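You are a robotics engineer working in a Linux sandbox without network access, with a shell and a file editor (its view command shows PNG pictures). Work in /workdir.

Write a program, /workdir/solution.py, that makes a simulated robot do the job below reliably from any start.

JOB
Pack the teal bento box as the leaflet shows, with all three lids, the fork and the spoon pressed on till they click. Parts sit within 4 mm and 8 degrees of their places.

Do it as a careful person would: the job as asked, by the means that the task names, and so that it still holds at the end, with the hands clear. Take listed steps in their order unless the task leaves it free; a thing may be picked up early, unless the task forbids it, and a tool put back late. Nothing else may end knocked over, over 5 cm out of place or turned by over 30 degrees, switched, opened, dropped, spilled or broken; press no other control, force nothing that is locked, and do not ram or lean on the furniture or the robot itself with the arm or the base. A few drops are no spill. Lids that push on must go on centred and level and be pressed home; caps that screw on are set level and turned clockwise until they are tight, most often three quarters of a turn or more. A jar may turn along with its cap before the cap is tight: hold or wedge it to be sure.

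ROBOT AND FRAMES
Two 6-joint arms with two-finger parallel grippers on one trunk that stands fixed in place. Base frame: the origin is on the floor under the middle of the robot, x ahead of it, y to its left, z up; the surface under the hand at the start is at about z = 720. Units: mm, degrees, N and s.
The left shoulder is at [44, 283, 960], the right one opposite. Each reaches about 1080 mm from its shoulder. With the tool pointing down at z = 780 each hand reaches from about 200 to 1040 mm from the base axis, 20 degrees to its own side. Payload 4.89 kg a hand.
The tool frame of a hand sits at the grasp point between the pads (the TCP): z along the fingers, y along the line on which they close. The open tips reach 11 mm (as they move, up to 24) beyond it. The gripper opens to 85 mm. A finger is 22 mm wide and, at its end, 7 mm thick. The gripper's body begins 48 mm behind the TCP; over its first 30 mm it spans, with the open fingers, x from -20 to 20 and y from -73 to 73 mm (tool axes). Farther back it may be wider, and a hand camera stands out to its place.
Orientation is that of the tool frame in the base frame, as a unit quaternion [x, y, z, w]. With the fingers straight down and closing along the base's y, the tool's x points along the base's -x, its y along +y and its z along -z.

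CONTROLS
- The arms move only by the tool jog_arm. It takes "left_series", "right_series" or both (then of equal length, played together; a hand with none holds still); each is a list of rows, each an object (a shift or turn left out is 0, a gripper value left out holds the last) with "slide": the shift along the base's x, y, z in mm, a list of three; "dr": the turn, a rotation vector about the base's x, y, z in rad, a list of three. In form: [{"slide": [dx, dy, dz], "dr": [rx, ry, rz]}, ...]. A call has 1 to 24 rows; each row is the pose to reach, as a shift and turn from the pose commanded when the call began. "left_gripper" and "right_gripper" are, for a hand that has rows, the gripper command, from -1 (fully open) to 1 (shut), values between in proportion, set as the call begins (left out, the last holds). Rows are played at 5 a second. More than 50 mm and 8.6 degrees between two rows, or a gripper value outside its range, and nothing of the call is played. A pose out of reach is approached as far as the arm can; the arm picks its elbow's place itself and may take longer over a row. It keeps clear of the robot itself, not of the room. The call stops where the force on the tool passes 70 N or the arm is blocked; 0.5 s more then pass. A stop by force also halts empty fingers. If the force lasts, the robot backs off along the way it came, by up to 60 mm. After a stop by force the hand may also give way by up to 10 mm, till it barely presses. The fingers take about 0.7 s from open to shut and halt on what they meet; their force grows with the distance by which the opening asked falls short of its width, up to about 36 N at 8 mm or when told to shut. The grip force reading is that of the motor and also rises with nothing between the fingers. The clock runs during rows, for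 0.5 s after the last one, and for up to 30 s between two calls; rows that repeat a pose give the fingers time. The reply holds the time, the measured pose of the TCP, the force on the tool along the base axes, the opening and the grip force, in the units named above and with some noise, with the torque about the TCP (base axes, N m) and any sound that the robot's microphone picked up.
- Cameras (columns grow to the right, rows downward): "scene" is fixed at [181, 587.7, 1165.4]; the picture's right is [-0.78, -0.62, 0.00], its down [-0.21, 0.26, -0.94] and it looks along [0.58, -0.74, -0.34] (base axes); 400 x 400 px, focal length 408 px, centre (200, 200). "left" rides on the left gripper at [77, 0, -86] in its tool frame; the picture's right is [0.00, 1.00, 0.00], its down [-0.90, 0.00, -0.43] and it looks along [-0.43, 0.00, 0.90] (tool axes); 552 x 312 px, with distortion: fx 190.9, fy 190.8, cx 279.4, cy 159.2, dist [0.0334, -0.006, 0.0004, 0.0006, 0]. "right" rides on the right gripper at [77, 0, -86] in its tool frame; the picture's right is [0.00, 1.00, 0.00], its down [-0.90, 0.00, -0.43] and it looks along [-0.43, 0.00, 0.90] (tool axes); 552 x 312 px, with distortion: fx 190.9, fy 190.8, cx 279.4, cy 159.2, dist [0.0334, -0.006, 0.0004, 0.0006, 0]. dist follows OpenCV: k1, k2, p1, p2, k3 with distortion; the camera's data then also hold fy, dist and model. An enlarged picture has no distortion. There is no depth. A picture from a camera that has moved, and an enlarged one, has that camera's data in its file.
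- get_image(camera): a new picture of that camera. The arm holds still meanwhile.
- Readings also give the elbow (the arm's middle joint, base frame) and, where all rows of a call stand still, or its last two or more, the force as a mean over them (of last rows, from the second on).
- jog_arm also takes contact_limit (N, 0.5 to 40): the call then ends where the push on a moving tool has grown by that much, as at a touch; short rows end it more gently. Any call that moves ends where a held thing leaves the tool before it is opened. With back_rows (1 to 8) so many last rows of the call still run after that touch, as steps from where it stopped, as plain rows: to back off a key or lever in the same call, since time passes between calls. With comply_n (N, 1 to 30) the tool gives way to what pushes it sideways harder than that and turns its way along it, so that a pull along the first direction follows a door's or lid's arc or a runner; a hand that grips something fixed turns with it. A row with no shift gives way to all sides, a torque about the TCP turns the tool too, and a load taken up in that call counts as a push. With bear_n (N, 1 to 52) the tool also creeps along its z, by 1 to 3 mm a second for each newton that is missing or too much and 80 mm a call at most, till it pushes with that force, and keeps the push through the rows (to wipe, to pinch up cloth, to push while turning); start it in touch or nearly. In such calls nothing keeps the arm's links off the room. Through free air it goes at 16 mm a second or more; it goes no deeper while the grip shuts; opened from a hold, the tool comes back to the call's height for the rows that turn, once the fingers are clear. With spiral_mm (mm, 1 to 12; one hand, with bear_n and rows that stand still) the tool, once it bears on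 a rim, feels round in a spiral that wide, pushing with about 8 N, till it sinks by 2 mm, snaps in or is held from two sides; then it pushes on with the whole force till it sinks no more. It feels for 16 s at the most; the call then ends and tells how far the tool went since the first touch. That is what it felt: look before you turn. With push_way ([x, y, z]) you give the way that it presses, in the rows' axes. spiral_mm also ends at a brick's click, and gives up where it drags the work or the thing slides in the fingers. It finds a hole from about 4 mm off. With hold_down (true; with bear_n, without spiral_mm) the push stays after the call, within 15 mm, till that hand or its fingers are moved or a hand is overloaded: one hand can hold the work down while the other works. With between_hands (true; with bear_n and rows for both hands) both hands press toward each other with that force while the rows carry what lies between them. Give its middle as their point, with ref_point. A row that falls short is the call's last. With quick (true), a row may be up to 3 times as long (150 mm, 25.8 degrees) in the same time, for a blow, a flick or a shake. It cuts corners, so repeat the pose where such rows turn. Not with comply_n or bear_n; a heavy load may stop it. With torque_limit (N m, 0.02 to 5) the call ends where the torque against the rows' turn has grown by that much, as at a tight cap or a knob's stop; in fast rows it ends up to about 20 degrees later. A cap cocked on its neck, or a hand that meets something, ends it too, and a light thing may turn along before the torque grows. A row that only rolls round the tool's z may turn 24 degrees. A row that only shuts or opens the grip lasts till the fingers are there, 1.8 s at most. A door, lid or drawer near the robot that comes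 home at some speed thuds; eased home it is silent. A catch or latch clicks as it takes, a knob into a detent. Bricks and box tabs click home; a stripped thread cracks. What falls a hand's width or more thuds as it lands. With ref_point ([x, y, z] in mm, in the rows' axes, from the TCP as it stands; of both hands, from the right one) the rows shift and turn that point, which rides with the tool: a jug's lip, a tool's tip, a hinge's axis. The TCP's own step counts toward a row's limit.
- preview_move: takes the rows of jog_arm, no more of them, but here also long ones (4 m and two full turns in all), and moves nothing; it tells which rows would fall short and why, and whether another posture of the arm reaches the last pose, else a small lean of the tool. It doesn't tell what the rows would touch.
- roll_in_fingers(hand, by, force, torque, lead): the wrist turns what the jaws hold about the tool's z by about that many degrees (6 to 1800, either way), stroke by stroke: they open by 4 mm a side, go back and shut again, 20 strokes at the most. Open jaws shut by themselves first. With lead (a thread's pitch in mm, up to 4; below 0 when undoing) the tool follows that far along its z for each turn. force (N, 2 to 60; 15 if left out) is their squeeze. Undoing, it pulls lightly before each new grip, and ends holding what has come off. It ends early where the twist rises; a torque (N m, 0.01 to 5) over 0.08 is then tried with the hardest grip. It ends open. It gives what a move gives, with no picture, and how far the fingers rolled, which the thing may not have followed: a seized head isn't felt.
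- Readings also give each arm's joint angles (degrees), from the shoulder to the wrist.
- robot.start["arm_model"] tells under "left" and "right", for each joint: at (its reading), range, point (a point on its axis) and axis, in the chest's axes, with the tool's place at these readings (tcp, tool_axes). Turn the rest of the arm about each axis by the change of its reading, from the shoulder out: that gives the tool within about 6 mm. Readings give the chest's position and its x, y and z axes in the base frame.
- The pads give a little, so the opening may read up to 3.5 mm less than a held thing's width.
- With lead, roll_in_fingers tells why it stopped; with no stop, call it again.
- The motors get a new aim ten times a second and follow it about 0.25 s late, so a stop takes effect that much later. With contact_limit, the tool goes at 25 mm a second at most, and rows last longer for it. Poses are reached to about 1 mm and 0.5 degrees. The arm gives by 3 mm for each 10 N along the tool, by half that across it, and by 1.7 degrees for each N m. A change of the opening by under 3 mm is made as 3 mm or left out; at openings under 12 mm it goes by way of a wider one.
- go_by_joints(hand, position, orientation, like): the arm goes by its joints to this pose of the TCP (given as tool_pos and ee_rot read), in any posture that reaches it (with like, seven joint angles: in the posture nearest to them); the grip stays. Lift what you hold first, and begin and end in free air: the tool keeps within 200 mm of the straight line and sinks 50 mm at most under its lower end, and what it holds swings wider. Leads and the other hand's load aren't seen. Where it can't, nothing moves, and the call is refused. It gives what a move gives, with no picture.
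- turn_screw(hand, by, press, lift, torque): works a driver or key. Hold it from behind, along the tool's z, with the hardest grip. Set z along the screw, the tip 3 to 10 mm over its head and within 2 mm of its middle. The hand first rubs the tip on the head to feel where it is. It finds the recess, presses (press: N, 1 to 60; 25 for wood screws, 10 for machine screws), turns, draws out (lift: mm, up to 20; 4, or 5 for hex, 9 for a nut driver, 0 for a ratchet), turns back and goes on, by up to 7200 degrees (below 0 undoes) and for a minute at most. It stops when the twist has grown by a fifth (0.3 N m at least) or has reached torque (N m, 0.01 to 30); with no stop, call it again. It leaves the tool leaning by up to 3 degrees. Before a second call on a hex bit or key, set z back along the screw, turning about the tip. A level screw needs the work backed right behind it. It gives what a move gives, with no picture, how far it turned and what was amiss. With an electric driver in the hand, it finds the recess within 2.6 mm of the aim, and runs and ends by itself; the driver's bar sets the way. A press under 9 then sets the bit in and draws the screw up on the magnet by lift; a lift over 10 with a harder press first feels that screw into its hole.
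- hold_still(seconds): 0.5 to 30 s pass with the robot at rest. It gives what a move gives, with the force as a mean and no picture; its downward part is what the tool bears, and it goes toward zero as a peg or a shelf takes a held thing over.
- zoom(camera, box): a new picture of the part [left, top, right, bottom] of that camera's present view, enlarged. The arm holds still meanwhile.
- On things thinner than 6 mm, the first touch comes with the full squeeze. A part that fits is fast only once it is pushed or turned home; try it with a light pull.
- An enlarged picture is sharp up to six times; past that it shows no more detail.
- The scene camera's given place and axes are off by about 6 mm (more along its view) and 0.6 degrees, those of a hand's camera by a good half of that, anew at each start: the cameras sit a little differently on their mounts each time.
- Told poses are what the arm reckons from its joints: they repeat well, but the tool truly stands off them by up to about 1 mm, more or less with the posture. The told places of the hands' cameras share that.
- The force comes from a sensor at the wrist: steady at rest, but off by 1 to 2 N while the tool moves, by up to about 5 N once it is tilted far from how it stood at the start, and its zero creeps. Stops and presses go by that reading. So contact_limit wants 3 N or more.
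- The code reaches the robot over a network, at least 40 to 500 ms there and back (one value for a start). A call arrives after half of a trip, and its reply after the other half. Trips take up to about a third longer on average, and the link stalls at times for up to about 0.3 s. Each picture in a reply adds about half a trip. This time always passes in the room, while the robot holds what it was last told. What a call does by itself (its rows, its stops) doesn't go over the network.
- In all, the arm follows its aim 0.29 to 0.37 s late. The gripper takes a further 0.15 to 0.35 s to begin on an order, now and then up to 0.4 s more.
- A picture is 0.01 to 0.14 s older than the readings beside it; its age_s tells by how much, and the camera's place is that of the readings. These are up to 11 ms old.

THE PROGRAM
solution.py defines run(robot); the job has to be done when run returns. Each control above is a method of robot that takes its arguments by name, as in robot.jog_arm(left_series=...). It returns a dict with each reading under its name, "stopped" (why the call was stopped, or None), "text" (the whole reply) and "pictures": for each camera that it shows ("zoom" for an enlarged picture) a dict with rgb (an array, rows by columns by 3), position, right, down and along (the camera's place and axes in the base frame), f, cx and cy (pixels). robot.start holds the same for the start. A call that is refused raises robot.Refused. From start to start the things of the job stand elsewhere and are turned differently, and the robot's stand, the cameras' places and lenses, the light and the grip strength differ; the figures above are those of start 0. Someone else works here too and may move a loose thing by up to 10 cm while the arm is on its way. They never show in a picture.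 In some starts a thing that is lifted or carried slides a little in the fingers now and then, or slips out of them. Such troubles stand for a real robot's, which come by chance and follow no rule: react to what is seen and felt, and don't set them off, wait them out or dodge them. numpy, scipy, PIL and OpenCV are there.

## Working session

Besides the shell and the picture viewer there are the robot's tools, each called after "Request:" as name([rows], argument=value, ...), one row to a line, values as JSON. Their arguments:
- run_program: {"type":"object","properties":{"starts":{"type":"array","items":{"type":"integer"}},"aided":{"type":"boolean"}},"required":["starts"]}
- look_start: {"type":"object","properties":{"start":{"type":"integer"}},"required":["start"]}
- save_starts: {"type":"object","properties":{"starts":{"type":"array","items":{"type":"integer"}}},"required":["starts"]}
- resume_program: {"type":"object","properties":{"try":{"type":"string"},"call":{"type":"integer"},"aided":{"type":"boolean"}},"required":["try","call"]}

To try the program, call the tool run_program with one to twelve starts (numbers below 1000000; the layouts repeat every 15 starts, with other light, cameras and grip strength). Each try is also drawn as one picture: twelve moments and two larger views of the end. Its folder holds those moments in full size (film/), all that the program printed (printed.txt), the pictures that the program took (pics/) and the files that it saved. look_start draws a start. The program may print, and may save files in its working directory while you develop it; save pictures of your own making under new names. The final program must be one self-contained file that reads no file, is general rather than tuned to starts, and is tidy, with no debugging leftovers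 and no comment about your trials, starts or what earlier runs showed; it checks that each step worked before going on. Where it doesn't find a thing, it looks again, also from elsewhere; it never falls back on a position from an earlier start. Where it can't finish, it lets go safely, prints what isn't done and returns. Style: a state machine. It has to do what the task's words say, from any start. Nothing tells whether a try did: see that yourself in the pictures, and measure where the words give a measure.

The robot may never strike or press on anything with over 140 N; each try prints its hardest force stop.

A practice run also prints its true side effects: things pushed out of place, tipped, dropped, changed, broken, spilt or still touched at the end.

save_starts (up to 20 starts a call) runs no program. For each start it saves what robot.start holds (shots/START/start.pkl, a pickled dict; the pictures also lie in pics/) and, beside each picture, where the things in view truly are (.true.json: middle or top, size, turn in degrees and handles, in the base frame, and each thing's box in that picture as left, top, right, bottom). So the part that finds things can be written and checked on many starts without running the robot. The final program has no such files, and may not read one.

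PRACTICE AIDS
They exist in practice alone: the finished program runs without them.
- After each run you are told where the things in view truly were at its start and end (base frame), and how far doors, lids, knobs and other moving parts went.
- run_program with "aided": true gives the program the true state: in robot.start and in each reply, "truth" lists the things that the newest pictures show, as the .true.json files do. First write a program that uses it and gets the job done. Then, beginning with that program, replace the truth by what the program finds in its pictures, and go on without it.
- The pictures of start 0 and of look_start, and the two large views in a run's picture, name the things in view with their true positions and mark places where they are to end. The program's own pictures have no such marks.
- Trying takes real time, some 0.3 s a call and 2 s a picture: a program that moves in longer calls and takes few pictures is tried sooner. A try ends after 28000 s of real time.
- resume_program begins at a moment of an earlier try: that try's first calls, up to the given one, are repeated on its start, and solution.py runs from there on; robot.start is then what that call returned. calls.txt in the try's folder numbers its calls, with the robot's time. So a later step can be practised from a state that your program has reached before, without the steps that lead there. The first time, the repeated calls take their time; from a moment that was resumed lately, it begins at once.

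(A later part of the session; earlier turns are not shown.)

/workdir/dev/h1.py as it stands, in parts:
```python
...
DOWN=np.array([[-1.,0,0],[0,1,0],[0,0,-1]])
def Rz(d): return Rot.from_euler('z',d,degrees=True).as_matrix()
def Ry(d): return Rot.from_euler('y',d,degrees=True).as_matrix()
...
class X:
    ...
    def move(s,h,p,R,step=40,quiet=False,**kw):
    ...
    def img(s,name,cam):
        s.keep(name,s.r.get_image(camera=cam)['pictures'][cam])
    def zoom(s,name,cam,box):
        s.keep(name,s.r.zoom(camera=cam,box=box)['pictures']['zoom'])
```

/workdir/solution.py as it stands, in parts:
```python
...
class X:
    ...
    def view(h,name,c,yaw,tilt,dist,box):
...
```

View /tmp/m.png

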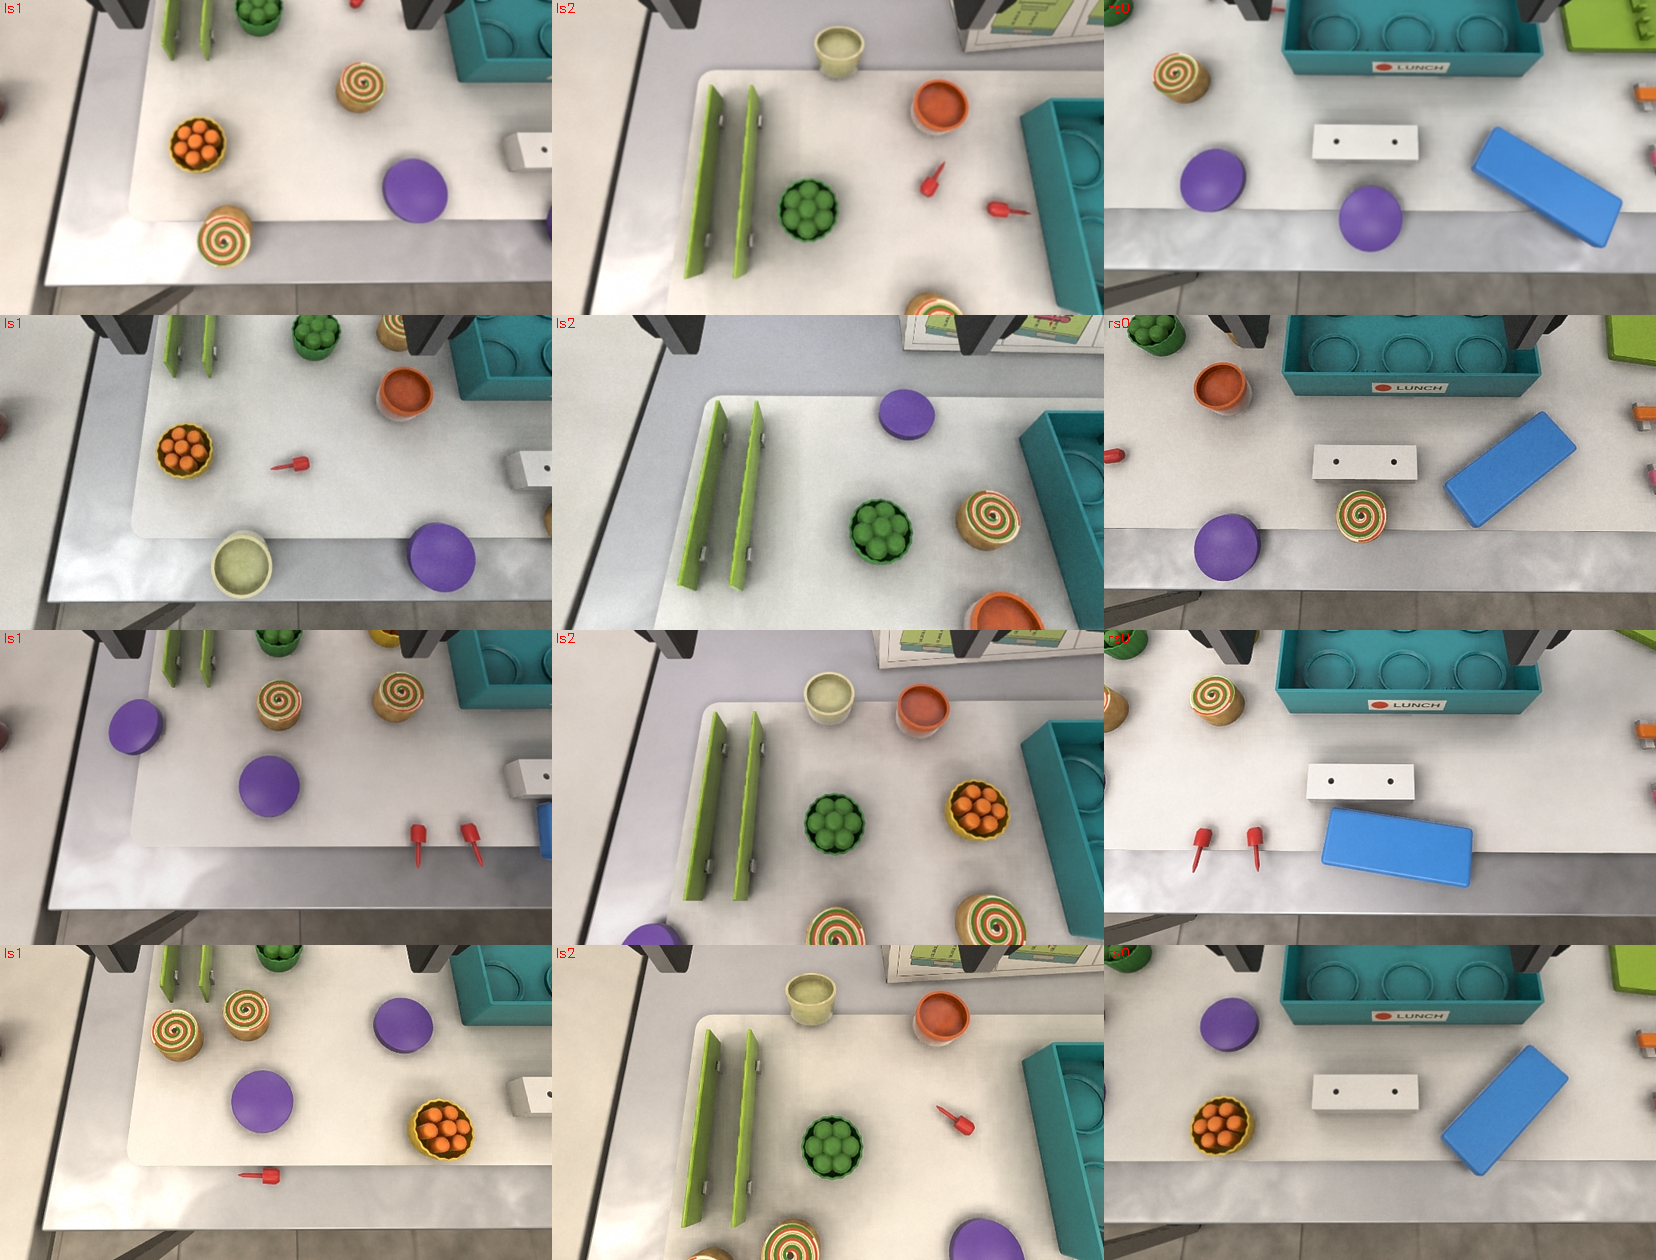

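```bash
mkdir -p /workdir/src; cd /workdir; cat > dev/colors.py <<'EOF'
import sys,pickle,numpy as np,cv2
sys.path.insert(0,'/workdir/dev')
def balance(rgb):
    a=rgb.astype('f4'); mx=a.max(2); mn=a.min(2)
    m=(mx-mn<0.25*mx)&(mx>110)&(mx<250)
    w=np.median(a[m]/a[m].mean(1,keepdims=True),0)
    return a/w,w,m.mean()
rows={}
for s in (0,3,6,9,10,13):
    P=pickle.load(open(f'runs/009_start{s}/pics.pkl','rb')); T=pickle.load(open(f'runs/009_start{s}/truth.pkl','rb'))
    f=[t for t in T if 'fork' in t['name']][0]['centre']
    T=T+[dict(name='box',centre=[f[0]+110,f[1]+280,732],size=[100,100,0]),dict(name='board',centre=[f[0]+10,f[1]+330,729],size=[20,20,0])]
    ws=[]
    for k,p in P.items():
        a,w,fr=balance(p['rgb']); ws.append((k,w.round(3)))
        hsv=cv2.cvtColor(cv2.GaussianBlur(a/255,(0,0),.7).astype('f4'),cv2.COLOR_RGB2HSV)
        for t in T:
            c=np.array(t['centre'])+[0,0,t['size'][2]/2 if 'pick' not in t['name'] else 0]
            r=min(t['size'][:2])*(.45 if 'pot' in t['name'] or 'cup' in t['name'] else .3)
            if 'pick' in t['name']: r=0
            g=np.random.randn(100,3)*[1,1,0]; g=g/np.linalg.norm(g,axis=1,keepdims=True)*r*np.sqrt(np.random.rand(100,1))
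            d=c+g-p['position']; z=d@p['along']; u=(d@p['right']/z*p['f']+p['cx']).astype(int); v=(d@p['down']/z*p['f']+p['cy']).astype(int)
            ok=(u>0)&(u<550)&(v>0)&(v<250)&(k!='full')
            if ok.all(): rows.setdefault(t['name'],[]).append(hsv[v,u])
    print(s,[(k,list(map(float,w))) for k,w in ws if k in('rb0','rs0','lb0','ls1')])
np.set_printoptions(precision=2,suppress=True)
for n,r in rows.items():
    r=np.vstack(r); h=(r[:,0]+20)%360-20
    q=[5,25,50,75,95]
    print('%-20s'%n,np.percentile(h,q).round(),np.percentile(r[:,1],q),np.percentile(r[:,2],q))
print({k:v for k,v in P['full'].items() if k in('f','cx','cy')},P['full']['rgb'].shape)
EOF
python3 dev/colors.py
```

```text
0 [('rb0', [0.9890000224113464, 1.0089999437332153, 0.996999979019165]), ('rs0', [0.996999979019165, 1.0069999694824219, 0.9959999918937683]), ('lb0', [0.9929999709129333, 1.0049999952316284, 1.0019999742507935]), ('ls1', [0.996999979019165, 1.003000020980835, 0.9990000128746033])]
3 [('rb0', [1.0130000114440918, 1.00600004196167, 0.9789999723434448]), ('rs0', [1.0169999599456787, 1.0049999952316284, 0.9779999852180481]), ('lb0', [1.0420000553131104, 1.0, 0.9549999833106995]), ('ls1', [1.0509999990463257, 1.0, 0.9490000009536743])]
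6 [('rb0', [1.0329999923706055, 1.003000020980835, 0.9629999995231628]), ('rs0', [1.034000039100647, 1.0019999742507935, 0.9629999995231628]), ('lb0', [1.0089999437332153, 1.00600004196167, 0.9829999804496765]), ('ls1', [1.0140000581741333, 1.00600004196167, 0.9779999852180481])]
9 [('rb0', [1.0269999504089355, 0.996999979019165, 0.9739999771118164]), ('rs0', [1.0299999713897705, 0.9980000257492065, 0.972000002861023]), ('lb0', [1.0360000133514404, 0.9959999918937683, 0.9670000076293945]), ('ls1', [1.0449999570846558, 0.9940000176429749, 0.9599999785423279])]
10 [('rb0', [1.0019999742507935, 0.9990000128746033, 0.9980000257492065]), ('rs0', [1.0049999952316284, 0.9980000257492065, 0.9959999918937683]), ('lb0', [1.0329999923706055, 1.0019999742507935, 0.9639999866485596]), ('ls1', [1.0369999408721924, 1.0, 0.9610000252723694])]
13 [('rb0', [1.0499999523162842, 1.00600004196167, 0.9419999718666077]), ('rs0', [1.0509999990463257, 1.0049999952316284, 0.9419999718666077]), ('lb0', [1.062999963760376, 1.0099999904632568, 0.9259999990463257]), ('ls1', [1.0709999799728394, 1.0089999437332153, 0.9190000295639038])]
yellow carrot cup    [20. 24. 25. 32. 44.] [0.08 0.69 0.74 0.86 0.96] [0.27 0.42 0.7  0.83 0.94]
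box                  [186. 186. 187. 187. 188.] [0.55 0.59 0.61 0.64 0.7 ] [0.4  0.49 0.53 0.59 0.66]
red food pick        [-0.  1.  1.  2. 24.] [0.03 0.18 0.5  0.63 0.67] [0.31 0.48 0.59 0.67 0.74]
blue ice pack        [211. 212. 213. 213. 214.] [0.58 0.64 0.67 0.68 0.69] [0.72 0.78 0.81 0.87 0.99]
board                [ 87. 140. 167. 186. 194.] [0.01 0.01 0.02 0.03 0.72] [0.42 0.56 0.61 0.66 0.73]
pinwheel wrap        [18. 26. 41. 62. 87.] [0.27 0.34 0.46 0.56 0.63] [0.43 0.53 0.68 0.81 0.92]
purple pot lid       [258. 259. 260. 260. 261.] [0.28 0.45 0.49 0.51 0.53] [0.57 0.64 0.67 0.7  0.76]
orange lunch fork    [20. 24. 25. 25. 27.] [0.14 0.69 0.75 0.77 0.78] [0.61 0.74 0.83 0.93 0.98]
pink lunch spoon     [-19.  14. 338. 338. 339.] [0.03 0.23 0.47 0.49 0.5 ] [0.56 0.73 0.82 0.92 0.96]
green bento lid      [77. 77. 78. 79. 80.] [0.62 0.65 0.66 0.67 0.72] [0.39 0.51 0.61 0.67 0.73]
green broccoli cup   [104. 105. 105. 107. 119.] [0.31 0.49 0.51 0.54 0.67] [0.17 0.38 0.46 0.51 0.55]
green box divider    [ 78.  79.  81.  83. 103.] [0.02 0.1  0.5  0.55 0.6 ] [0.39 0.44 0.65 0.71 0.8 ]
pepper spread pot    [12. 14. 15. 16. 19.] [0.57 0.62 0.67 0.71 0.91] [0.44 0.54 0.63 0.7  0.73]
tofu spread pot      [56. 60. 62. 63. 67.] [0.05 0.23 0.25 0.28 0.31] [0.49 0.59 0.67 0.7  0.8 ]
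{'f': 196.2, 'cx': 279.8, 'cy': 160.2} (315, 552, 3)
```

```bash
cd /workdir; cat dev/h1.py > solution.py; cat >> solution.py <<'EOF'
def run(robot):
    x=X(robot)
    x.move('right',[650,-120,880],DOWN,quiet=True)
    x.move('left',[650,100,1000],Rz(-90)@Ry(-65)@DOWN,quiet=True)
    x.zoom('hs','left',[160,80,400,216])
    x.move('left',[650,100,1120],Rz(-90)@Ry(-65)@DOWN,quiet=True)
    x.img('hw','left')
    x.move('left',[650,60,930],Rz(-90)@Ry(-65)@DOWN,quiet=True)
    x.move('right',[650,-120,880],Rz(-90)@DOWN,quiet=True)
    for g in (-1,-.3,.7):
        x.last=robot.jog_arm(right_series=[{}]*4,right_gripper=g)
        x.zoom('h%d'%int(g*10+10),'left',[190,120,370,222])
    x.move('left',[650,300,1000],DOWN,quiet=True)
    x.move('right',[700,-80,800],DOWN,quiet=True)
    for g in (1,-.3,-1):
        x.move('right',[700,-80,765],DOWN,right_gripper=g,quiet=True)
        x.last=robot.jog_arm(right_series=[{}]*4)
        r=x.move('right',[700,-80,725],DOWN,step=2,contact_limit=4)
        print(r['text'][:60], r['right_tool_pos'], r['t'])
        x.last=r=robot.jog_arm(right_series=[{}]*4); print(r['right_tool_pos'],r['right_contact_force'])
        x.last=r=robot.jog_arm(right_series=[{'slide':[0,0,5]}]*3); print(r['right_tool_pos'],r['right_contact_force'])
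    x.move('right',[700,-80,770],DOWN,right_gripper=1,quiet=True)
    x.move('right',[700,-80,755],DOWN,quiet=True)
    x.last=r=robot.jog_arm(right_series=[{}]*10,bear_n=25); print(r['text'])
    x.last=r=robot.jog_arm(right_series=[{}]*3); print(r['right_tool_pos'],r['right_contact_force'])
    x.last=r=robot.jog_arm(right_series=[{'slide':[0,0,20]}]*3); print(r['right_tool_pos'],r['right_contact_force'])
EOF
```

```text
(no output)
```

Request:
run_program(starts=[0])

```text
start 0: the program ran to its end; ended at 71 s after 35 calls; force stops 0; side effects: none; picture: runs/010_start0/film.png
truly, at the start (base frame, mm): green box divider middle [817.0, 215.0, 747.0], turned -90.0 degrees; green box divider middle [817.0, 180.0, 747.0], turned -90.0 degrees; tofu spread pot middle [937.0, 151.0, 739.0], turned 167.0 degrees; pepper spread pot middle [895.0, 61.0, 743.0], turned -179.0 degrees; green broccoli cup middle [699.0, 211.0, 747.0], turned -168.0 degrees; yellow carrot cup middle [817.0, -12.0, 747.0], turned -21.0 degrees; pinwheel wrap middle [652.0, 137.0, 742.0], turned 86.0 degrees; red food pick middle [606.0, -187.0, 735.0], turned 97.0 degrees; pinwheel wrap middle [631.0, 55.0, 742.0], turned 63.0 degrees; red food pick middle [699.0, 17.0, 735.0], turned 34.0 degrees; blue ice pack middle [664.0, -265.0, 738.0], turned -104.0 degrees; purple pot lid middle [795.0, 101.0, 734.0], turned -39.0 degrees; purple pot lid middle [622.0, -41.0, 734.0], turned -10.0 degrees; green bento lid middle [825.0, -448.0, 746.0], turned 83.0 degrees; orange lunch fork middle [697.0, -456.0, 741.0], turned -90.0 degrees; pink lunch spoon middle [637.0, -456.0, 741.0], turned -90.0 degrees
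truly, at the end (base frame, mm): green box divider middle [817.0, 215.0, 747.0], turned -90.0 degrees; green box divider middle [817.0, 180.0, 747.0], turned -90.0 degrees; tofu spread pot middle [937.0, 151.0, 739.0], turned 167.0 degrees; pepper spread pot middle [895.0, 61.0, 743.0], turned -179.0 degrees; green broccoli cup middle [699.0, 211.0, 747.0], turned -168.0 degrees; yellow carrot cup middle [817.0, -12.0, 747.0], turned -21.0 degrees; pinwheel wrap middle [652.0, 137.0, 742.0], turned 86.0 degrees; red food pick middle [606.0, -185.0, 735.0], turned 97.0 degrees; pinwheel wrap middle [631.0, 55.0, 742.0], turned 63.0 degrees; red food pick middle [700.0, 18.0, 735.0], turned 34.0 degrees; blue ice pack middle [664.0, -265.0, 738.0], turned -104.0 degrees; purple pot lid middle [795.0, 101.0, 734.0], turned -39.0 degrees; purple pot lid middle [622.0, -41.0, 734.0], turned -10.0 degrees; green bento lid middle [825.0, -448.0, 746.0], turned 83.0 degrees; orange lunch fork middle [697.0, -456.0, 741.0], turned -90.0 degrees; pink lunch spoon middle [637.0, -456.0, 741.0], turned -90.0 degrees
right -> [700. -80. 725.] [-0.1  0.3 28.1] stopped in row 8 (right hand): the force on the tool changed by as much as was asked; the commanded pose now lies on the row's line, as far along as the tool got [0.3, 0.2, 0.9] 0.0
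t: 38.0
left_tool_pos: [649.7, 299.8, 1000.5]
left_ee_rot: [ [699.9, -79.7, 753.1] 38.0
[699.9, -79.7, 753.1] [0.3, 0.2, 0.3]
[699.9, -79.7, 758.3] [0.1, 0.0, -0.5]
right -> [700. -80. 725.] [ 0.   0.2 24.1] stopped in row 10 (right hand): the force on the tool changed by as much as was asked; the commanded pose now lies on the row's line, as far along as the tool got [0.2, 0.0, 0.7] 55.7
t: 47.6
left_tool_pos: [649.7, 299.8, 1000.5]
left_ee_rot: [ [700.0, -79.8, 749.1] 47.6
[700.0, -79.8, 749.1] [0.1, 0.1, 0.4]
[700.0, -79.7, 754.1] [0.1, 0.4, -0.3]
right -> [700. -80. 725.] [ 0.6 -0.5 15. ] stopped in row 15 (right hand): the force on the tool changed by as much as was asked; the commanded pose now lies on the row's line, as far along as the tool got [0.4, 0.1, 0.8] 85.1
t: 58.2
left_tool_pos: [649.7, 299.8, 1000.5]
left_ee_rot: [ [700.6, -80.5, 740.0] 58.2
[700.6, -80.5, 740.1] [0.3, 0.1, 0.7]
[700.6, -80.6, 745.5] [0.2, 0.1, 0.0]
t: 67.4
left_tool_pos: [649.3, 299.9, 1000.7]
left_ee_rot: [0.0, 1.0, 0.003, 0.001]
left_contact_force: [0.9, -0.4, 0.4]
left_mean force: [0.8, -0.43, 0.45]
left_torque: [0.06, 0.1, -0.02]
left_grip_width: 85.1
left_grasp_force: 0.1
left_joint angles: [-1.2, 15.8, 0.0, 93.0, 108.9, 90.3, -1.2]
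left_elbow: [176.1, 415.1, 1369.1]
right_tool_pos: [700.5, -80.0, 752.8]
right_ee_rot: [-0.001, 1.0, 0.001, 0.001]
right_contact_force: [-5.6, -1.8, 25.0]
right_mean force: [-4.81, -1.46, 21.4]
right_torque: [-0.01, 0.2, -0.01]
right_grip_width: 0.0
right_grasp_force: 25.4
right_joint angles: [17.2, 47.5, 0.0, 82.7, 130.3, 89.9, 17.2]
right_elbow: [357.1, -320.1, 1247.0]
right joints allow a turn about the tool's z of: [150.0, -190.0]
chest position: [-0.6, 0.1, 960.0]
chest axes: [[1.0, 0.0, 0.0007], [0.0, 1.0, 0.0], [-0.0007, 0.0, 1.0]]
[700.5, -80.0, 752.8] [-5.6, -1.6, 25.1]
[699.6, -80.7, 760.9] [0.2, 0.3, -0.3]
```

```bash
cd /workdir; cat > dev/ortho.py <<'EOF'
import numpy as np,cv2
def ortho(p,o,ex,ey,xr,yr,s=3,grid=10,mount=None):
    u,v=np.meshgrid(np.arange(xr[0],xr[1],1/s),np.arange(yr[0],yr[1],1/s))
    P=np.array(o)+u[...,None]*np.array(ex)+v[...,None]*np.array(ey)-p['position']
    z=P@p['along']
    im=cv2.remap(np.ascontiguousarray(p['rgb'][...,::-1]),(P@p['right']/z*p['f']+p['cx']-.5).astype('f4'),(P@p['down']/z*p['f']+p['cy']-.5).astype('f4'),cv2.INTER_CUBIC)
    if grid:
        ov=im.copy()
        for x in range(int(np.ceil(xr[0]/grid))*grid,int(xr[1]),grid):
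            c=int(round((x-xr[0])*s)); ov[:,c]=(0,0,255) if x else (0,255,255)
            if x%(2*grid)==0: cv2.putText(im,str(x),(c-8,10),0,.35,(255,0,0),1);cv2.putText(ov,str(x),(c-8,10),0,.35,(255,0,0),1)
        for y in range(int(np.ceil(yr[0]/grid))*grid,int(yr[1]),grid):
            c=int(round((y-yr[0])*s)); ov[c,:]=(0,0,255) if y else (0,255,255)
            if y%(2*grid)==0: cv2.putText(im,str(y),(0,c+3),0,.35,(255,0,0),1);cv2.putText(ov,str(y),(0,c+3),0,.35,(255,0,0),1)
        im=cv2.addWeighted(im,.7,ov,.3,0)
    return im
EOF
python3 - <<'EOF'
import sys,pickle; sys.path.insert(0,'/workdir/dev')
from ortho import *
P=pickle.load(open('/workdir/runs/010_start0/pics.pkl','rb'))
for p in P.values(): p['rgb']=(255*(p['rgb']/255.)**.6).astype('u1')
a=ortho(P['hs'],[650,-120,880],[-1,0,0],[0,0,-1],(-80,130),(-190,30),s=3)
ims=[ortho(P[k],[650,-120+11,880],[-1,0,0],[0,0,-1],(-5,80),(-110,30),s=660/140) for k in('h0','h7','h17')]
print([P[k]['state']['right_grip_width'] for k in('h0','h7','h17')])
cv2.imwrite('/tmp/m.png',np.hstack([a]+[i[:660] for i in ims]))
EOF
```

```text
[85.1, 55.0, 12.5]
```

View /tmp/m.png

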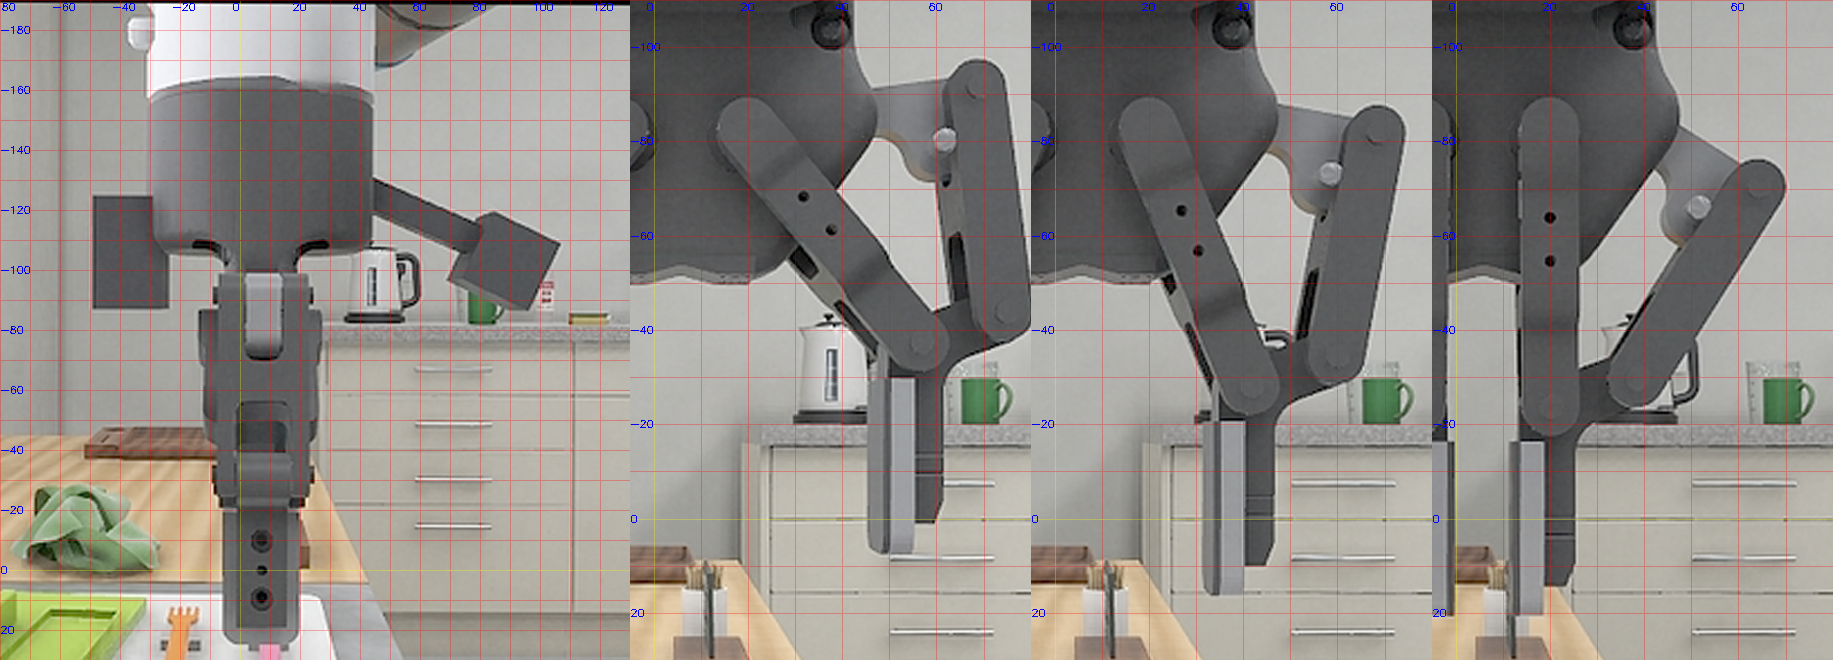

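```bash
cd /workdir
cat > src/a_head.py <<'EOF'
"""Packs the teal bento box as its leaflet shows.

The program is a state machine (class Packer). Parts are found by colour and measured by fitting
their outlines in the hand cameras' pictures. Lengths are in mm, angles in degrees.
"""
import math
from dataclasses import dataclass

import cv2
import numpy as np
from scipy import ndimage
from scipy.spatial.transform import Rotation

# ---------------------------------------------------------------------------------------------
# Poses: 4 x 4 matrices
# ---------------------------------------------------------------------------------------------

UP = np.array([0.0, 0.0, 1.0])


def unit(vector):
    return vector / (np.linalg.norm(vector) + 1e-12)


def pose_of(position=(0, 0, 0), rotation=np.eye(3)):
    pose = np.eye(4)
    pose[:3, :3], pose[:3, 3] = rotation, position
    return pose


def shift(x=0.0, y=0.0, z=0.0):
    return pose_of((x, y, z))


def spin(vector):
    """The rotation matrix of a rotation vector in radians."""
    return cv2.Rodrigues(np.array(vector, float))[0]


def turn(axis, degrees):
    return pose_of(rotation=spin(np.eye(3)["xyz".index(axis)] * math.radians(degrees)))


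def inverse(pose):
    return pose_of(-pose[:3, :3].T @ pose[:3, 3], pose[:3, :3].T)


def apply(pose, points):
    return np.asarray(points, float) @ pose[:3, :3].T + pose[:3, 3]


def nudged(pose, step):
    """The pose shifted by step[:3] and turned about its own origin by step[3:] (radians)."""
    return pose_of(pose[:3, 3] + step[:3], spin(step[3:6]) @ pose[:3, :3])


def turn_between(start, end):
    return Rotation.from_matrix(end[:3, :3] @ start[:3, :3].T).as_rotvec()


def angle_between(a, b):
    return math.degrees(math.acos(np.clip(unit(a) @ unit(b), -1, 1)))


def distance(a, b):
    return float(np.linalg.norm(a[:3, 3] - b[:3, 3]))


def heading(pose):
    return math.degrees(math.atan2(pose[1, 0], pose[0, 0]))


def lean(pose):
    return angle_between(pose[:3, 2], UP)


def frame_along(position, axis):
    """A pose whose z lies along the axis, reached from upright by the shortest turn."""
    return pose_of(position, spin(unit(np.cross(UP, axis)) * math.radians(angle_between(UP, axis))))


def circle(radius, z, count=48):
    angles = np.linspace(0, 2 * math.pi, count, endpoint=False)
    return np.column_stack([radius * np.cos(angles), radius * np.sin(angles), np.full(count, float(z))])


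def turned_body(*profile):
    return np.vstack([circle(radius, z) for radius, z in profile])


def block(xs, ys, zs):
    return np.array([(x, y, z) for x in xs for y in ys for z in zs], float)


def rounded_block(xs, ys, zs, radius):
    """Points on the surface of a block with rounded edges."""
    ways = block((-1, 0, 1), (-1, 0, 1), (-1, 0, 1))
    ways = np.array([unit(way) for way in ways if way.any()])
    core = block(*[(low + radius, high - radius) for low, high in (xs, ys, zs)])
    return (core[:, None] + radius * ways).reshape(-1, 3)

EOF
cat > src/c_vision.py <<'EOF'

# ---------------------------------------------------------------------------------------------
# Pictures
# ---------------------------------------------------------------------------------------------

# Hue from and to, least and greatest saturation.
COLOURS = {
    "teal": (172, 199, 0.30, 1.1), "blue": (203, 228, 0.32, 1.1), "purple": (240, 285, 0.20, 1.1),
    "pink": (322, 349, 0.22, 1.1), "red": (352, 368, 0.33, 1.1), "pepper": (9, 20, 0.33, 1.1),
    "orange": (19, 33, 0.50, 1.1), "yellow": (34, 58, 0.55, 1.1), "tofu": (50, 72, 0.12, 0.42),
    "lime": (68, 93, 0.40, 1.1), "green": (94, 140, 0.28, 1.1), "warm": (-5, 125, 0.17, 1.1),
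}


def ramp(value, middle, width):
    return np.clip((value - middle) / width + 0.5, 0, 1)


class View:
    """One picture with its camera's pose; `mount` corrects that pose in the camera's own axes."""

    def __init__(self, picture, mount, white=np.ones(3), hidden_by=()):
        axes = np.column_stack([picture["right"], picture["down"], picture["along"]])
        self.told = pose_of(picture["position"], Rotation.from_matrix(axes).as_matrix())
        self.focal = float(picture["f"])
        self.centre = np.array([picture["cx"], picture["cy"]]) - 0.5
        self.rgb = (np.asarray(picture["rgb"]) / (255.0 * white)).astype(np.float32)
        self.smooth = cv2.GaussianBlur(self.rgb, (0, 0), 0.8)
        self.hsv = cv2.cvtColor(self.smooth, cv2.COLOR_RGB2HSV)
        self.masks = {}
        self.set_mount(mount)
        self.clear = np.ones(self.rgb.shape[:2], np.float32)
        for points in hidden_by:
            self.hide(points)

    def set_mount(self, mount):
        self.pose = self.told @ nudged(np.eye(4), mount)
        self.eye = self.pose[:3, 3]

    def depth(self, points):
        return (points - self.eye) @ self.pose[:3, 2]

    def project(self, points):
        local = (points - self.eye) @ self.pose[:3, :3]
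        return local[..., :2] / np.maximum(local[..., 2:], 5.0) * self.focal + self.centre

    def on_level(self, pixels, z):
        flat = (np.atleast_2d(pixels) - self.centre) / self.focal
        rays = np.column_stack([flat, np.ones(len(flat))]) @ self.pose[:3, :3].T
        return self.eye + rays * (z - self.eye[2]) / np.minimum(rays[:, 2:], -1e-3)

    def cover(self, points):
        """The mask of the pixels that a convex body covers."""
        mask = np.zeros(self.rgb.shape[:2], np.uint8)
        cv2.fillConvexPoly(mask, cv2.convexHull(np.round(self.project(points)).astype(np.int32)), 1)
        return mask > 0

    def hide(self, points):
        self.clear[self.cover(points)] = 0

    def mask(self, *colours):
        """How much, from 0 to 1, each pixel is of one of the colours."""
        if colours not in self.masks:
            hue, saturation, value = cv2.split(self.hsv)
            shares = []
            for low, high, least, most in (COLOURS[colour] for colour in colours):
                off = np.abs((hue - (low + high) / 2 + 180) % 360 - 180)
                shares.append(ramp(-off, (low - high) / 2, 3) * ramp(saturation, least, least / 2)
                              * ramp(-saturation, -most, 0.1))
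            self.masks[colours] = np.minimum(sum(shares), 1) * ramp(value, 0.1, 0.06)
        return self.masks[colours]

    @staticmethod
    def sample(image, pixels):
        grid = pixels.astype(np.float32).reshape(len(pixels), -1, 2)
        values = cv2.remap(image, grid[..., 0], grid[..., 1], cv2.INTER_LINEAR)
        return values.reshape(pixels.shape[:-1] + image.shape[2:])


def white_of(rgb):
    """The colour cast of a picture, from its bright and nearly grey pixels."""
    pixels = np.asarray(rgb, float).reshape(-1, 3)
    high, low = pixels.max(axis=1), pixels.min(axis=1)
    grey = pixels[(high - low < 0.28 * high) & (high > 100) & (high < 250)]
    return np.median(grey / grey.mean(axis=1, keepdims=True), axis=0) if len(grey) > 500 else np.ones(3)


# ---------------------------------------------------------------------------------------------
# Fitting outlines
# ---------------------------------------------------------------------------------------------

@dataclass
class Outline:
    """How a thing looks: convex bodies that stand out by colour, and loops drawn on its top."""
    colours: tuple
    bodies: list
    loops: tuple = ()


def walk(points, pixels, step):
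    """Evenly spaced points along a closed convex loop, and their outward normals in the picture."""
    closed = np.vstack([pixels, pixels[:1]])
    edges = np.diff(closed, axis=0)
    lengths = np.linalg.norm(edges, axis=1) + 1e-9
    ends = np.concatenate([[0], np.cumsum(lengths)])
    along = np.arange(step / 2, ends[-1], max(step, ends[-1] / 400))
    index = np.searchsorted(ends, along, side="right") - 1
    share = ((along - ends[index]) / lengths[index])[:, None]
    spots = points[index] * (1 - share) + points[(index + 1) % len(points)] * share
    normals = edges[index][:, ::-1] * (1, -1) / lengths[index, None]
    outward = np.sign(np.sum(normals * (pixels[index] - pixels.mean(axis=0)), axis=1))
    return spots, normals * outward[:, None]


def outline_points(outline, pose, view):
    """The outline's points in the thing's own frame, their normals, and which are silhouette."""
    hulls = []
    for body in outline.bodies:
        pixels = view.project(apply(pose, body)).astype(np.float32)
        order = cv2.convexHull(pixels, returnPoints=False)[:, 0]
        hulls.append((body[order], pixels[order]))
    found = []
    for number, (points, pixels) in enumerate(hulls):
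        spots, normals = walk(points, pixels, 4.0)
        free = np.ones(len(spots), bool)
        for _, other in hulls[:number] + hulls[number + 1:]:
            free &= np.array([cv2.pointPolygonTest(other, tuple(pixel), True) < -2
                              for pixel in view.project(apply(pose, spots))], bool)
        found.append((spots[free], normals[free], np.ones(free.sum(), bool)))
    for loop in outline.loops:
        spots, normals = walk(loop, view.project(apply(pose, loop)), 4.0)
        found.append((spots, normals, np.zeros(len(spots), bool)))
    return [np.concatenate(column) for column in zip(*found)]


def find_edges(outline, pose, view, reach):
    """Seeks the true edge up to `reach` mm beside each outline point that is in plain view."""
    spots, normals, silhouette = outline_points(outline, pose, view)
    world = apply(pose, spots)
    pixels, scale = view.project(world), view.focal / np.maximum(view.depth(world), 5.0)
    if len(spots) == 0:
        return None
    span = float(np.clip(reach * np.median(scale), 2.0, 60.0))
    offsets = np.arange(-math.ceil(span) - 3, math.ceil(span) + 3.1, 0.5)
    lines = pixels[:, None] + offsets[:, None] * normals[:, None]
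    clear = view.sample(view.clear, lines) > 0.99
    inside = view.sample(view.mask(*outline.colours), lines)
    colour = view.sample(view.smooth, lines)
    slope = np.linalg.norm(colour[:, 7:-5] - colour[:, 5:-7], axis=2)
    gate = inside[:, :-12] * (1 - inside[:, 12:] * silhouette[:, None]) * clear[:, :-12] * clear[:, 12:]
    offsets = offsets[6:-6]
    score = np.minimum(slope, 0.02 + 0.2 * slope) * gate * (1 - 0.5 * (offsets / (span + 1)) ** 2)
    best = np.argmax(score, axis=1)
    rows = np.arange(len(best))
    near = np.abs(offsets - offsets[best, None]) <= 1.5
    peak = np.maximum(slope - 0.6 * (slope * near).max(axis=1, keepdims=True), 0) * near + 1e-9 * near
    offset = (peak * offsets).sum(axis=1) / peak.sum(axis=1)
    seen = clear[:, len(clear[0]) // 2]
    good = seen & (score[rows, best] > 0.006)
    return {"spots": spots[good], "normals": normals[good], "scale": scale[good], "seen": int(seen.sum()),
            "pixels": (pixels + offset[:, None] * normals)[good], "all": len(spots)}


def edge_errors(edges, pose, view):
    """How far, in mm, the outline lies outside the edges that were found."""
    gaps = view.project(apply(pose, edges["spots"])) - edges["pixels"]
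    return np.sum(gaps * edges["normals"], axis=1) / edges["scale"]


def solve(errors, start, spread, tolerance, prior=None):
    """Robust least squares; `spread` tells how far each value is expected to lie from the prior."""
    values = np.array(start, float)
    prior = np.zeros(len(values)) if prior is None else prior
    for _ in range(3):
        now = errors(values)
        slopes = np.column_stack([(errors(values + 1e-4 * way) - now) / 1e-4 for way in np.eye(len(values))])
        weights = 1 / (1 + (now / tolerance) ** 2) ** 2
        normal = slopes.T @ (slopes * weights[:, None]) + np.diag(1 / spread ** 2)
        values -= np.linalg.solve(normal, slopes.T @ (weights * now) + (values - prior) / spread ** 2)
    return values

EOF
cat > dev/lib.py <<'EOF'
import pickle,sys,numpy as np,cv2
np.set_printoptions(precision=2,suppress=True,linewidth=160)
import glob
for _f in sorted(glob.glob('/workdir/src/[a-y]_*.py')): exec(compile(open(_f).read(),_f,'exec'))
def load(run): return pickle.load(open(f'/workdir/runs/{run}/pics.pkl','rb'))
def draw(view,outline,pose,reach=2,s=1):
    im=(np.clip(view.rgb,0,1)*255).astype('u1')[...,::-1].copy()
    im[view.clear<1]=im[view.clear<1]//2+np.array([60,0,60],'u1')
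    im=cv2.resize(im,None,fx=s,fy=s)
    sp,_,_=outline_points(outline,pose,view)
    for u in view.project(apply(pose,sp)): cv2.circle(im,tuple(int(round((a+.5)*s-.5)) for a in u),0,(255,255,255),1+(s>1))
    e=find_edges(outline,pose,view,reach)
    for u in e['pixels']: cv2.circle(im,tuple(int(round((a+.5)*s-.5)) for a in u),0,(0,0,0),1)
    return im
def grid(ims,n,out='/tmp/m.png'):
    H=max(i.shape[0] for i in ims);W=max(i.shape[1] for i in ims)
    o=np.zeros((H*((len(ims)+n-1)//n),W*n,3),np.uint8)
    for k,i in enumerate(ims): o[k//n*H:k//n*H+i.shape[0],k%n*W:k%n*W+i.shape[1]]=i
    cv2.imwrite(out,o)
def mortho(view,pose,xr,yr,s=4,grid=10):
    import ortho
    p=dict(position=view.eye,right=view.pose[:3,0],down=view.pose[:3,1],along=view.pose[:3,2],f=view.focal,cx=view.centre[0]+.5,cy=view.centre[1]+.5,rgb=(np.clip(view.rgb,0,1)*255).astype('u1'))
    return ortho.ortho(p,pose[:3,3],pose[:3,0],pose[:3,1],xr,yr,s,grid)
def shapefit(mk,shape0,sspread,pose0,pspread,views,mount=None,reaches=(10,6,3,1.5,1,1),mspread=None):
    """fit shape params + pose (+ mount); outline points are re-linearised via the shape's numeric derivative"""
    ns=len(shape0); x=np.r_[np.zeros(6),shape0,mount if mount is not None else []]
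    prior=np.r_[np.zeros(6),shape0,np.zeros(6) if mount is not None else []]
    sp=np.r_[pspread,sspread,([4,4,4,.01,.01,.01] if mspread is None else mspread) if mount is not None else []]
    for reach in reaches:
        if mount is not None:
            for v in views: v.set_mount(x[-6:])
        o=mk(*x[6:6+ns]); pose=nudged(pose0,x[:6])
        E=[find_edges(o,pose,v,reach) for v in views]
        V0=np.vstack(list(o.bodies)+list(o.loops)); D=[]
        for k in range(ns):
            y=x[6:6+ns].copy(); y[k]+=1e-3; o2=mk(*y); D.append((np.vstack(list(o2.bodies)+list(o2.loops))-V0)/1e-3)
        DE=[]
        for e in E:
            d=np.linalg.norm(e['spots'][:,None]-V0,axis=2)
            # on a segment between two vertices: find the pair
            W=np.zeros_like(d)
            for i in range(len(d)):
                c=np.argsort(d[i])[:min(len(V0),250)]; a=c[0]
                u=V0[c]-V0[a]; L=np.linalg.norm(u,axis=1)+1e-9; t=np.clip(u@(e['spots'][i]-V0[a])/L**2,0,1)
                r=np.linalg.norm(V0[a]+t[:,None]*u-e['spots'][i],axis=1); j=np.argmin(r)
                W[i,a]+=1-t[j]; W[i,c[j]]+=t[j]
            DE.append(np.array([W@dk for dk in D]).reshape(ns,len(d),3))
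        x0=x.copy()
        def err(x):
            out=[]
            for v,e,de in zip(views,E,DE):
                if mount is not None: v.set_mount(x[-6:])
                e2=dict(e); e2['spots']=e['spots']+np.tensordot(x[6:6+ns]-x0[6:6+ns],de,1)
                out.append(edge_errors(e2,nudged(pose0,x[:6]),v))
            return np.concatenate(out)
        x=solve(err,x,sp,reach/2,prior)
    r=err(x)
    return nudged(pose0,x[:6]),x[6:6+ns],x[6+ns:],(np.median(abs(r)),len(r),sum(e['seen'] for e in E))
EOF
cat > dev/m1.py <<'EOF'
import sys; sys.path.insert(0,'/workdir/dev')
from lib import *
mk=lambda a,b,h,a0,b0:Outline(('teal',),[np.vstack([block((-a,a),(-b,b),(h,)),block((-a0,a0),(-b0,b0),(0,))])])
def go(P,keys,c):
    vs=[View(P[k],np.zeros(6),white_of(P[k]['rgb'])) for k in keys if k in P]
    pose,sh,m,q=shapefit(mk,[80,115,50,80,115],[9,9,9,9,9],shift(*c),[30,30,.01,1e-4,1e-4,.1],vs,np.zeros(6))
    print(pose[:3,3]-c,round(heading(pose),2),sh,m[:3],np.degrees(m[3:]),np.round(q,2))
    return vs,pose,sh,m
vs,pose,sh,m=go(load('008_start0'),['b0','b1','b2','b3','b4'],[807,-176,729])
grid([draw(v,mk(*sh),pose) for v in vs[:4]],2)
for s in (0,3,6,9,10,13):
    P=load(f'009_start{s}');T=pickle.load(open(f'runs/009_start{s}/truth.pkl','rb'))
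    f=[t for t in T if 'fork' in t['name']][0]['centre']
    for h in 'rl': go(P,[h+k for k in('b0','b1','b2','b3','s0','s1','s2')],[f[0]+110,f[1]+280,729])
EOF
python3 dev/m1.py
```

```text
[-9.72 -2.32 -0.  ] -0.32 [ 78.55 113.56  42.38  78.71 108.59] [-1.09 -2.83  1.55] [ 0.03 -0.39  0.19] [   0.12 1158.   1161.  ]
[-9.74 -2.49  0.  ] 0.08 [ 79.85 115.29  43.86  79.69 113.65] [-2.48 -1.61 -4.27] [ 0.11 -0.12 -0.14] [   0.1 1247.  1270. ]
[-10.5   -4.54   0.  ] 0.36 [ 84.53 122.83  48.88  73.43 103.25] [  2.24  -1.51 -19.88] [-0.27  0.56 -0.06] [  0.25 890.   998.  ]
[-8.79 -3.59 -0.  ] -0.03 [ 78.88 113.85  48.37  78.01 113.6 ] [ 4.69 -4.34 -4.9 ] [ 0.25 -0.14 -0.19] [   0.14 1236.   1255.  ]
[-9.83 -2.85 -0.  ] 0.21 [ 80.35 116.4   45.66  78.5  111.29] [ 0.2  -5.1  -3.45] [-0.57 -0.18 -0.34] [   0.16  945.   1005.  ]
[-9.03 -5.73 -0.  ] 0.1 [ 80.34 115.79  43.48  80.13 113.03] [-0.75 -1.82 -9.45] [ 0.17  0.42 -0.26] [   0.15 1019.   1040.  ]
[-10.38  -6.17   0.  ] 0.06 [ 79.34 114.47  40.17  69.34 118.3 ] [-1.4  -3.53  5.71] [-0.31 -0.   -0.21] [  0.1 724.  988. ]
[-10.32  -4.73  -0.  ] 0.01 [ 81.42 120.17  44.09  79.81 109.  ] [ -0.57  -1.32 -12.7 ] [-0.08 -0.   -0.21] [   0.12  909.   1044.  ]
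[-10.48  -5.41  -0.  ] -0.01 [ 78.68 113.61  49.35  77.72 113.26] [-2.72 -0.22  0.93] [0.23 0.34 0.1 ] [   0.12  930.   1000.  ]
[-11.29  -4.65   0.  ] 0.02 [ 79.38 114.43  43.61  68.1  114.66] [-5.56 -3.17  7.55] [-0.33  0.42  0.19] [   0.12  910.   1035.  ]
[-9.55 -5.61 -0.  ] -0.01 [ 80.85 119.28  46.27  78.41 107.15] [  1.45   0.67 -20.12] [ 0.09  0.32 -0.45] [  0.11 872.   983.  ]
[-10.26  -5.42  -0.  ] 0.04 [ 79.73 114.94  44.47  79.32 113.44] [-0.04 -2.87 -2.53] [ 0.3   0.44 -0.07] [   0.11 1251.   1271.  ]
[-10.06  -5.4   -0.  ] 0.04 [ 82.2  118.98  44.52  78.37 109.23] [-1.36 -2.31 -2.72] [-0.09 -0.12  0.06] [   0.11  915.   1016.  ]
```

```bash
cd /workdir; cat > dev/m1.py <<'EOF'
import sys; sys.path.insert(0,'/workdir/dev')
from lib import *
mk=lambda a,b,h:Outline(('teal',),[block((-a,a),(-b,b),(0,h,))])
def go(P,keys,c):
    vs=[View(P[k],np.zeros(6),white_of(P[k]['rgb'])) for k in keys if k in P]
    for v in vs:
        v.clear=(cv2.dilate(((v.hsv[...,1]<.3)&(v.hsv[...,2]<.4)).astype('u1'),np.ones((3,3)))==0).astype('f4')
    pose,sh,m,q=shapefit(mk,[79,114,47],[9,9,9],shift(*c),[30,30,.01,1e-4,1e-4,.1],vs,np.zeros(6),reaches=(10,8,6,4,3,2,1.5,1,1))
    print(pose[:3,3]-c,round(heading(pose),2),sh,m[:3],np.degrees(m[3:]),np.round(q,2))
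    return vs,pose,sh,m
vs,pose,sh,m=go(load('008_start0'),['b0','b1','b2','b3','b4','g0','l0','l1','s0','s1','s2'],[797,-181,729])
grid([draw(v,mk(*sh),pose) for v in vs[:6]],2)
for s in (0,3,6,9,10,13):
    P=load(f'009_start{s}');T=pickle.load(open(f'runs/009_start{s}/truth.pkl','rb'))
    f=[t for t in T if 'fork' in t['name']][0]['centre']
    for h in 'rl': go(P,[h+k for k in('b0','b1','b2','b3','s0','s1','s2')],[f[0]+100,f[1]+275,729])
EOF
python3 dev/m1.py
```

```text
[ 0.21  2.57 -0.  ] -0.05 [ 79.54 115.06  45.21] [-1.26 -1.02 -4.22] [ 0.13 -0.33 -0.08] [   0.08 1244.   1340.  ]
[0.28 2.51 0.  ] 0.04 [ 79.81 115.25  43.71] [-2.57 -1.84 -4.06] [ 0.08 -0.1  -0.12] [   0.12 1086.   1119.  ]
[0.43 1.38 0.  ] 0.04 [ 79.81 115.6   45.91] [ 7.3  -2.07  0.69] [ 0.22 -0.23 -0.16] [  0.17 634.   751.  ]
[ 1.27  1.42 -0.  ] 0.02 [ 78.6  113.43  47.43] [ 3.93 -5.34 -3.12] [ 0.16 -0.01 -0.19] [   0.13 1099.   1118.  ]
[0.35 1.74 0.  ] 0.49 [ 79.04 115.16  41.96] [-0.87 -9.34  1.55] [-0.84 -0.05 -0.54] [  0.23 803.   852.  ]
[ 1.12 -0.77  0.  ] 0.09 [ 79.85 115.35  43.27] [-0.49 -3.26 -8.2 ] [-0.02  0.37 -0.28] [  0.16 703.   732.  ]
[ 0.02 -0.92  0.  ] 0.29 [ 79.41 114.7   44.3 ] [-2.53 -0.14  2.79] [-0.31  0.28 -0.31] [  0.14 587.   685.  ]
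[-0.83  0.12  0.  ] 0.16 [ 79.8  115.16  44.28] [-3.51 -1.93 -0.35] [-0.12  0.43 -0.06] [  0.15 753.   906.  ]
[-0.55 -0.49  0.  ] 0.02 [ 78.53 113.53  48.2 ] [-3.12 -1.46  1.89] [0.17 0.4  0.09] [  0.11 804.   869.  ]
[-1.3   0.33 -0.  ] 0.08 [ 79.24 114.25  45.19] [-4.88 -2.95  6.55] [-0.42  0.32  0.08] [  0.11 947.   962.  ]
[-3.33 -3.09 -0.  ] -0.01 [ 79.37 114.52  42.83] [-1.46 -4.01 -6.05] [-0.05  0.33 -0.38] [  0.11 787.   897.  ]
[-0.25 -0.4   0.  ] -0.01 [ 79.69 114.93  44.07] [-0.2  -3.08 -2.1 ] [ 0.3   0.47 -0.02] [   0.12 1010.   1036.  ]
[-1.2  -3.01  0.  ] 0.77 [ 79.99 118.06  36.87] [-5.83 -7.16  5.08] [ 0.24  0.33 -0.53] [  0.12 768.   952.  ]
```

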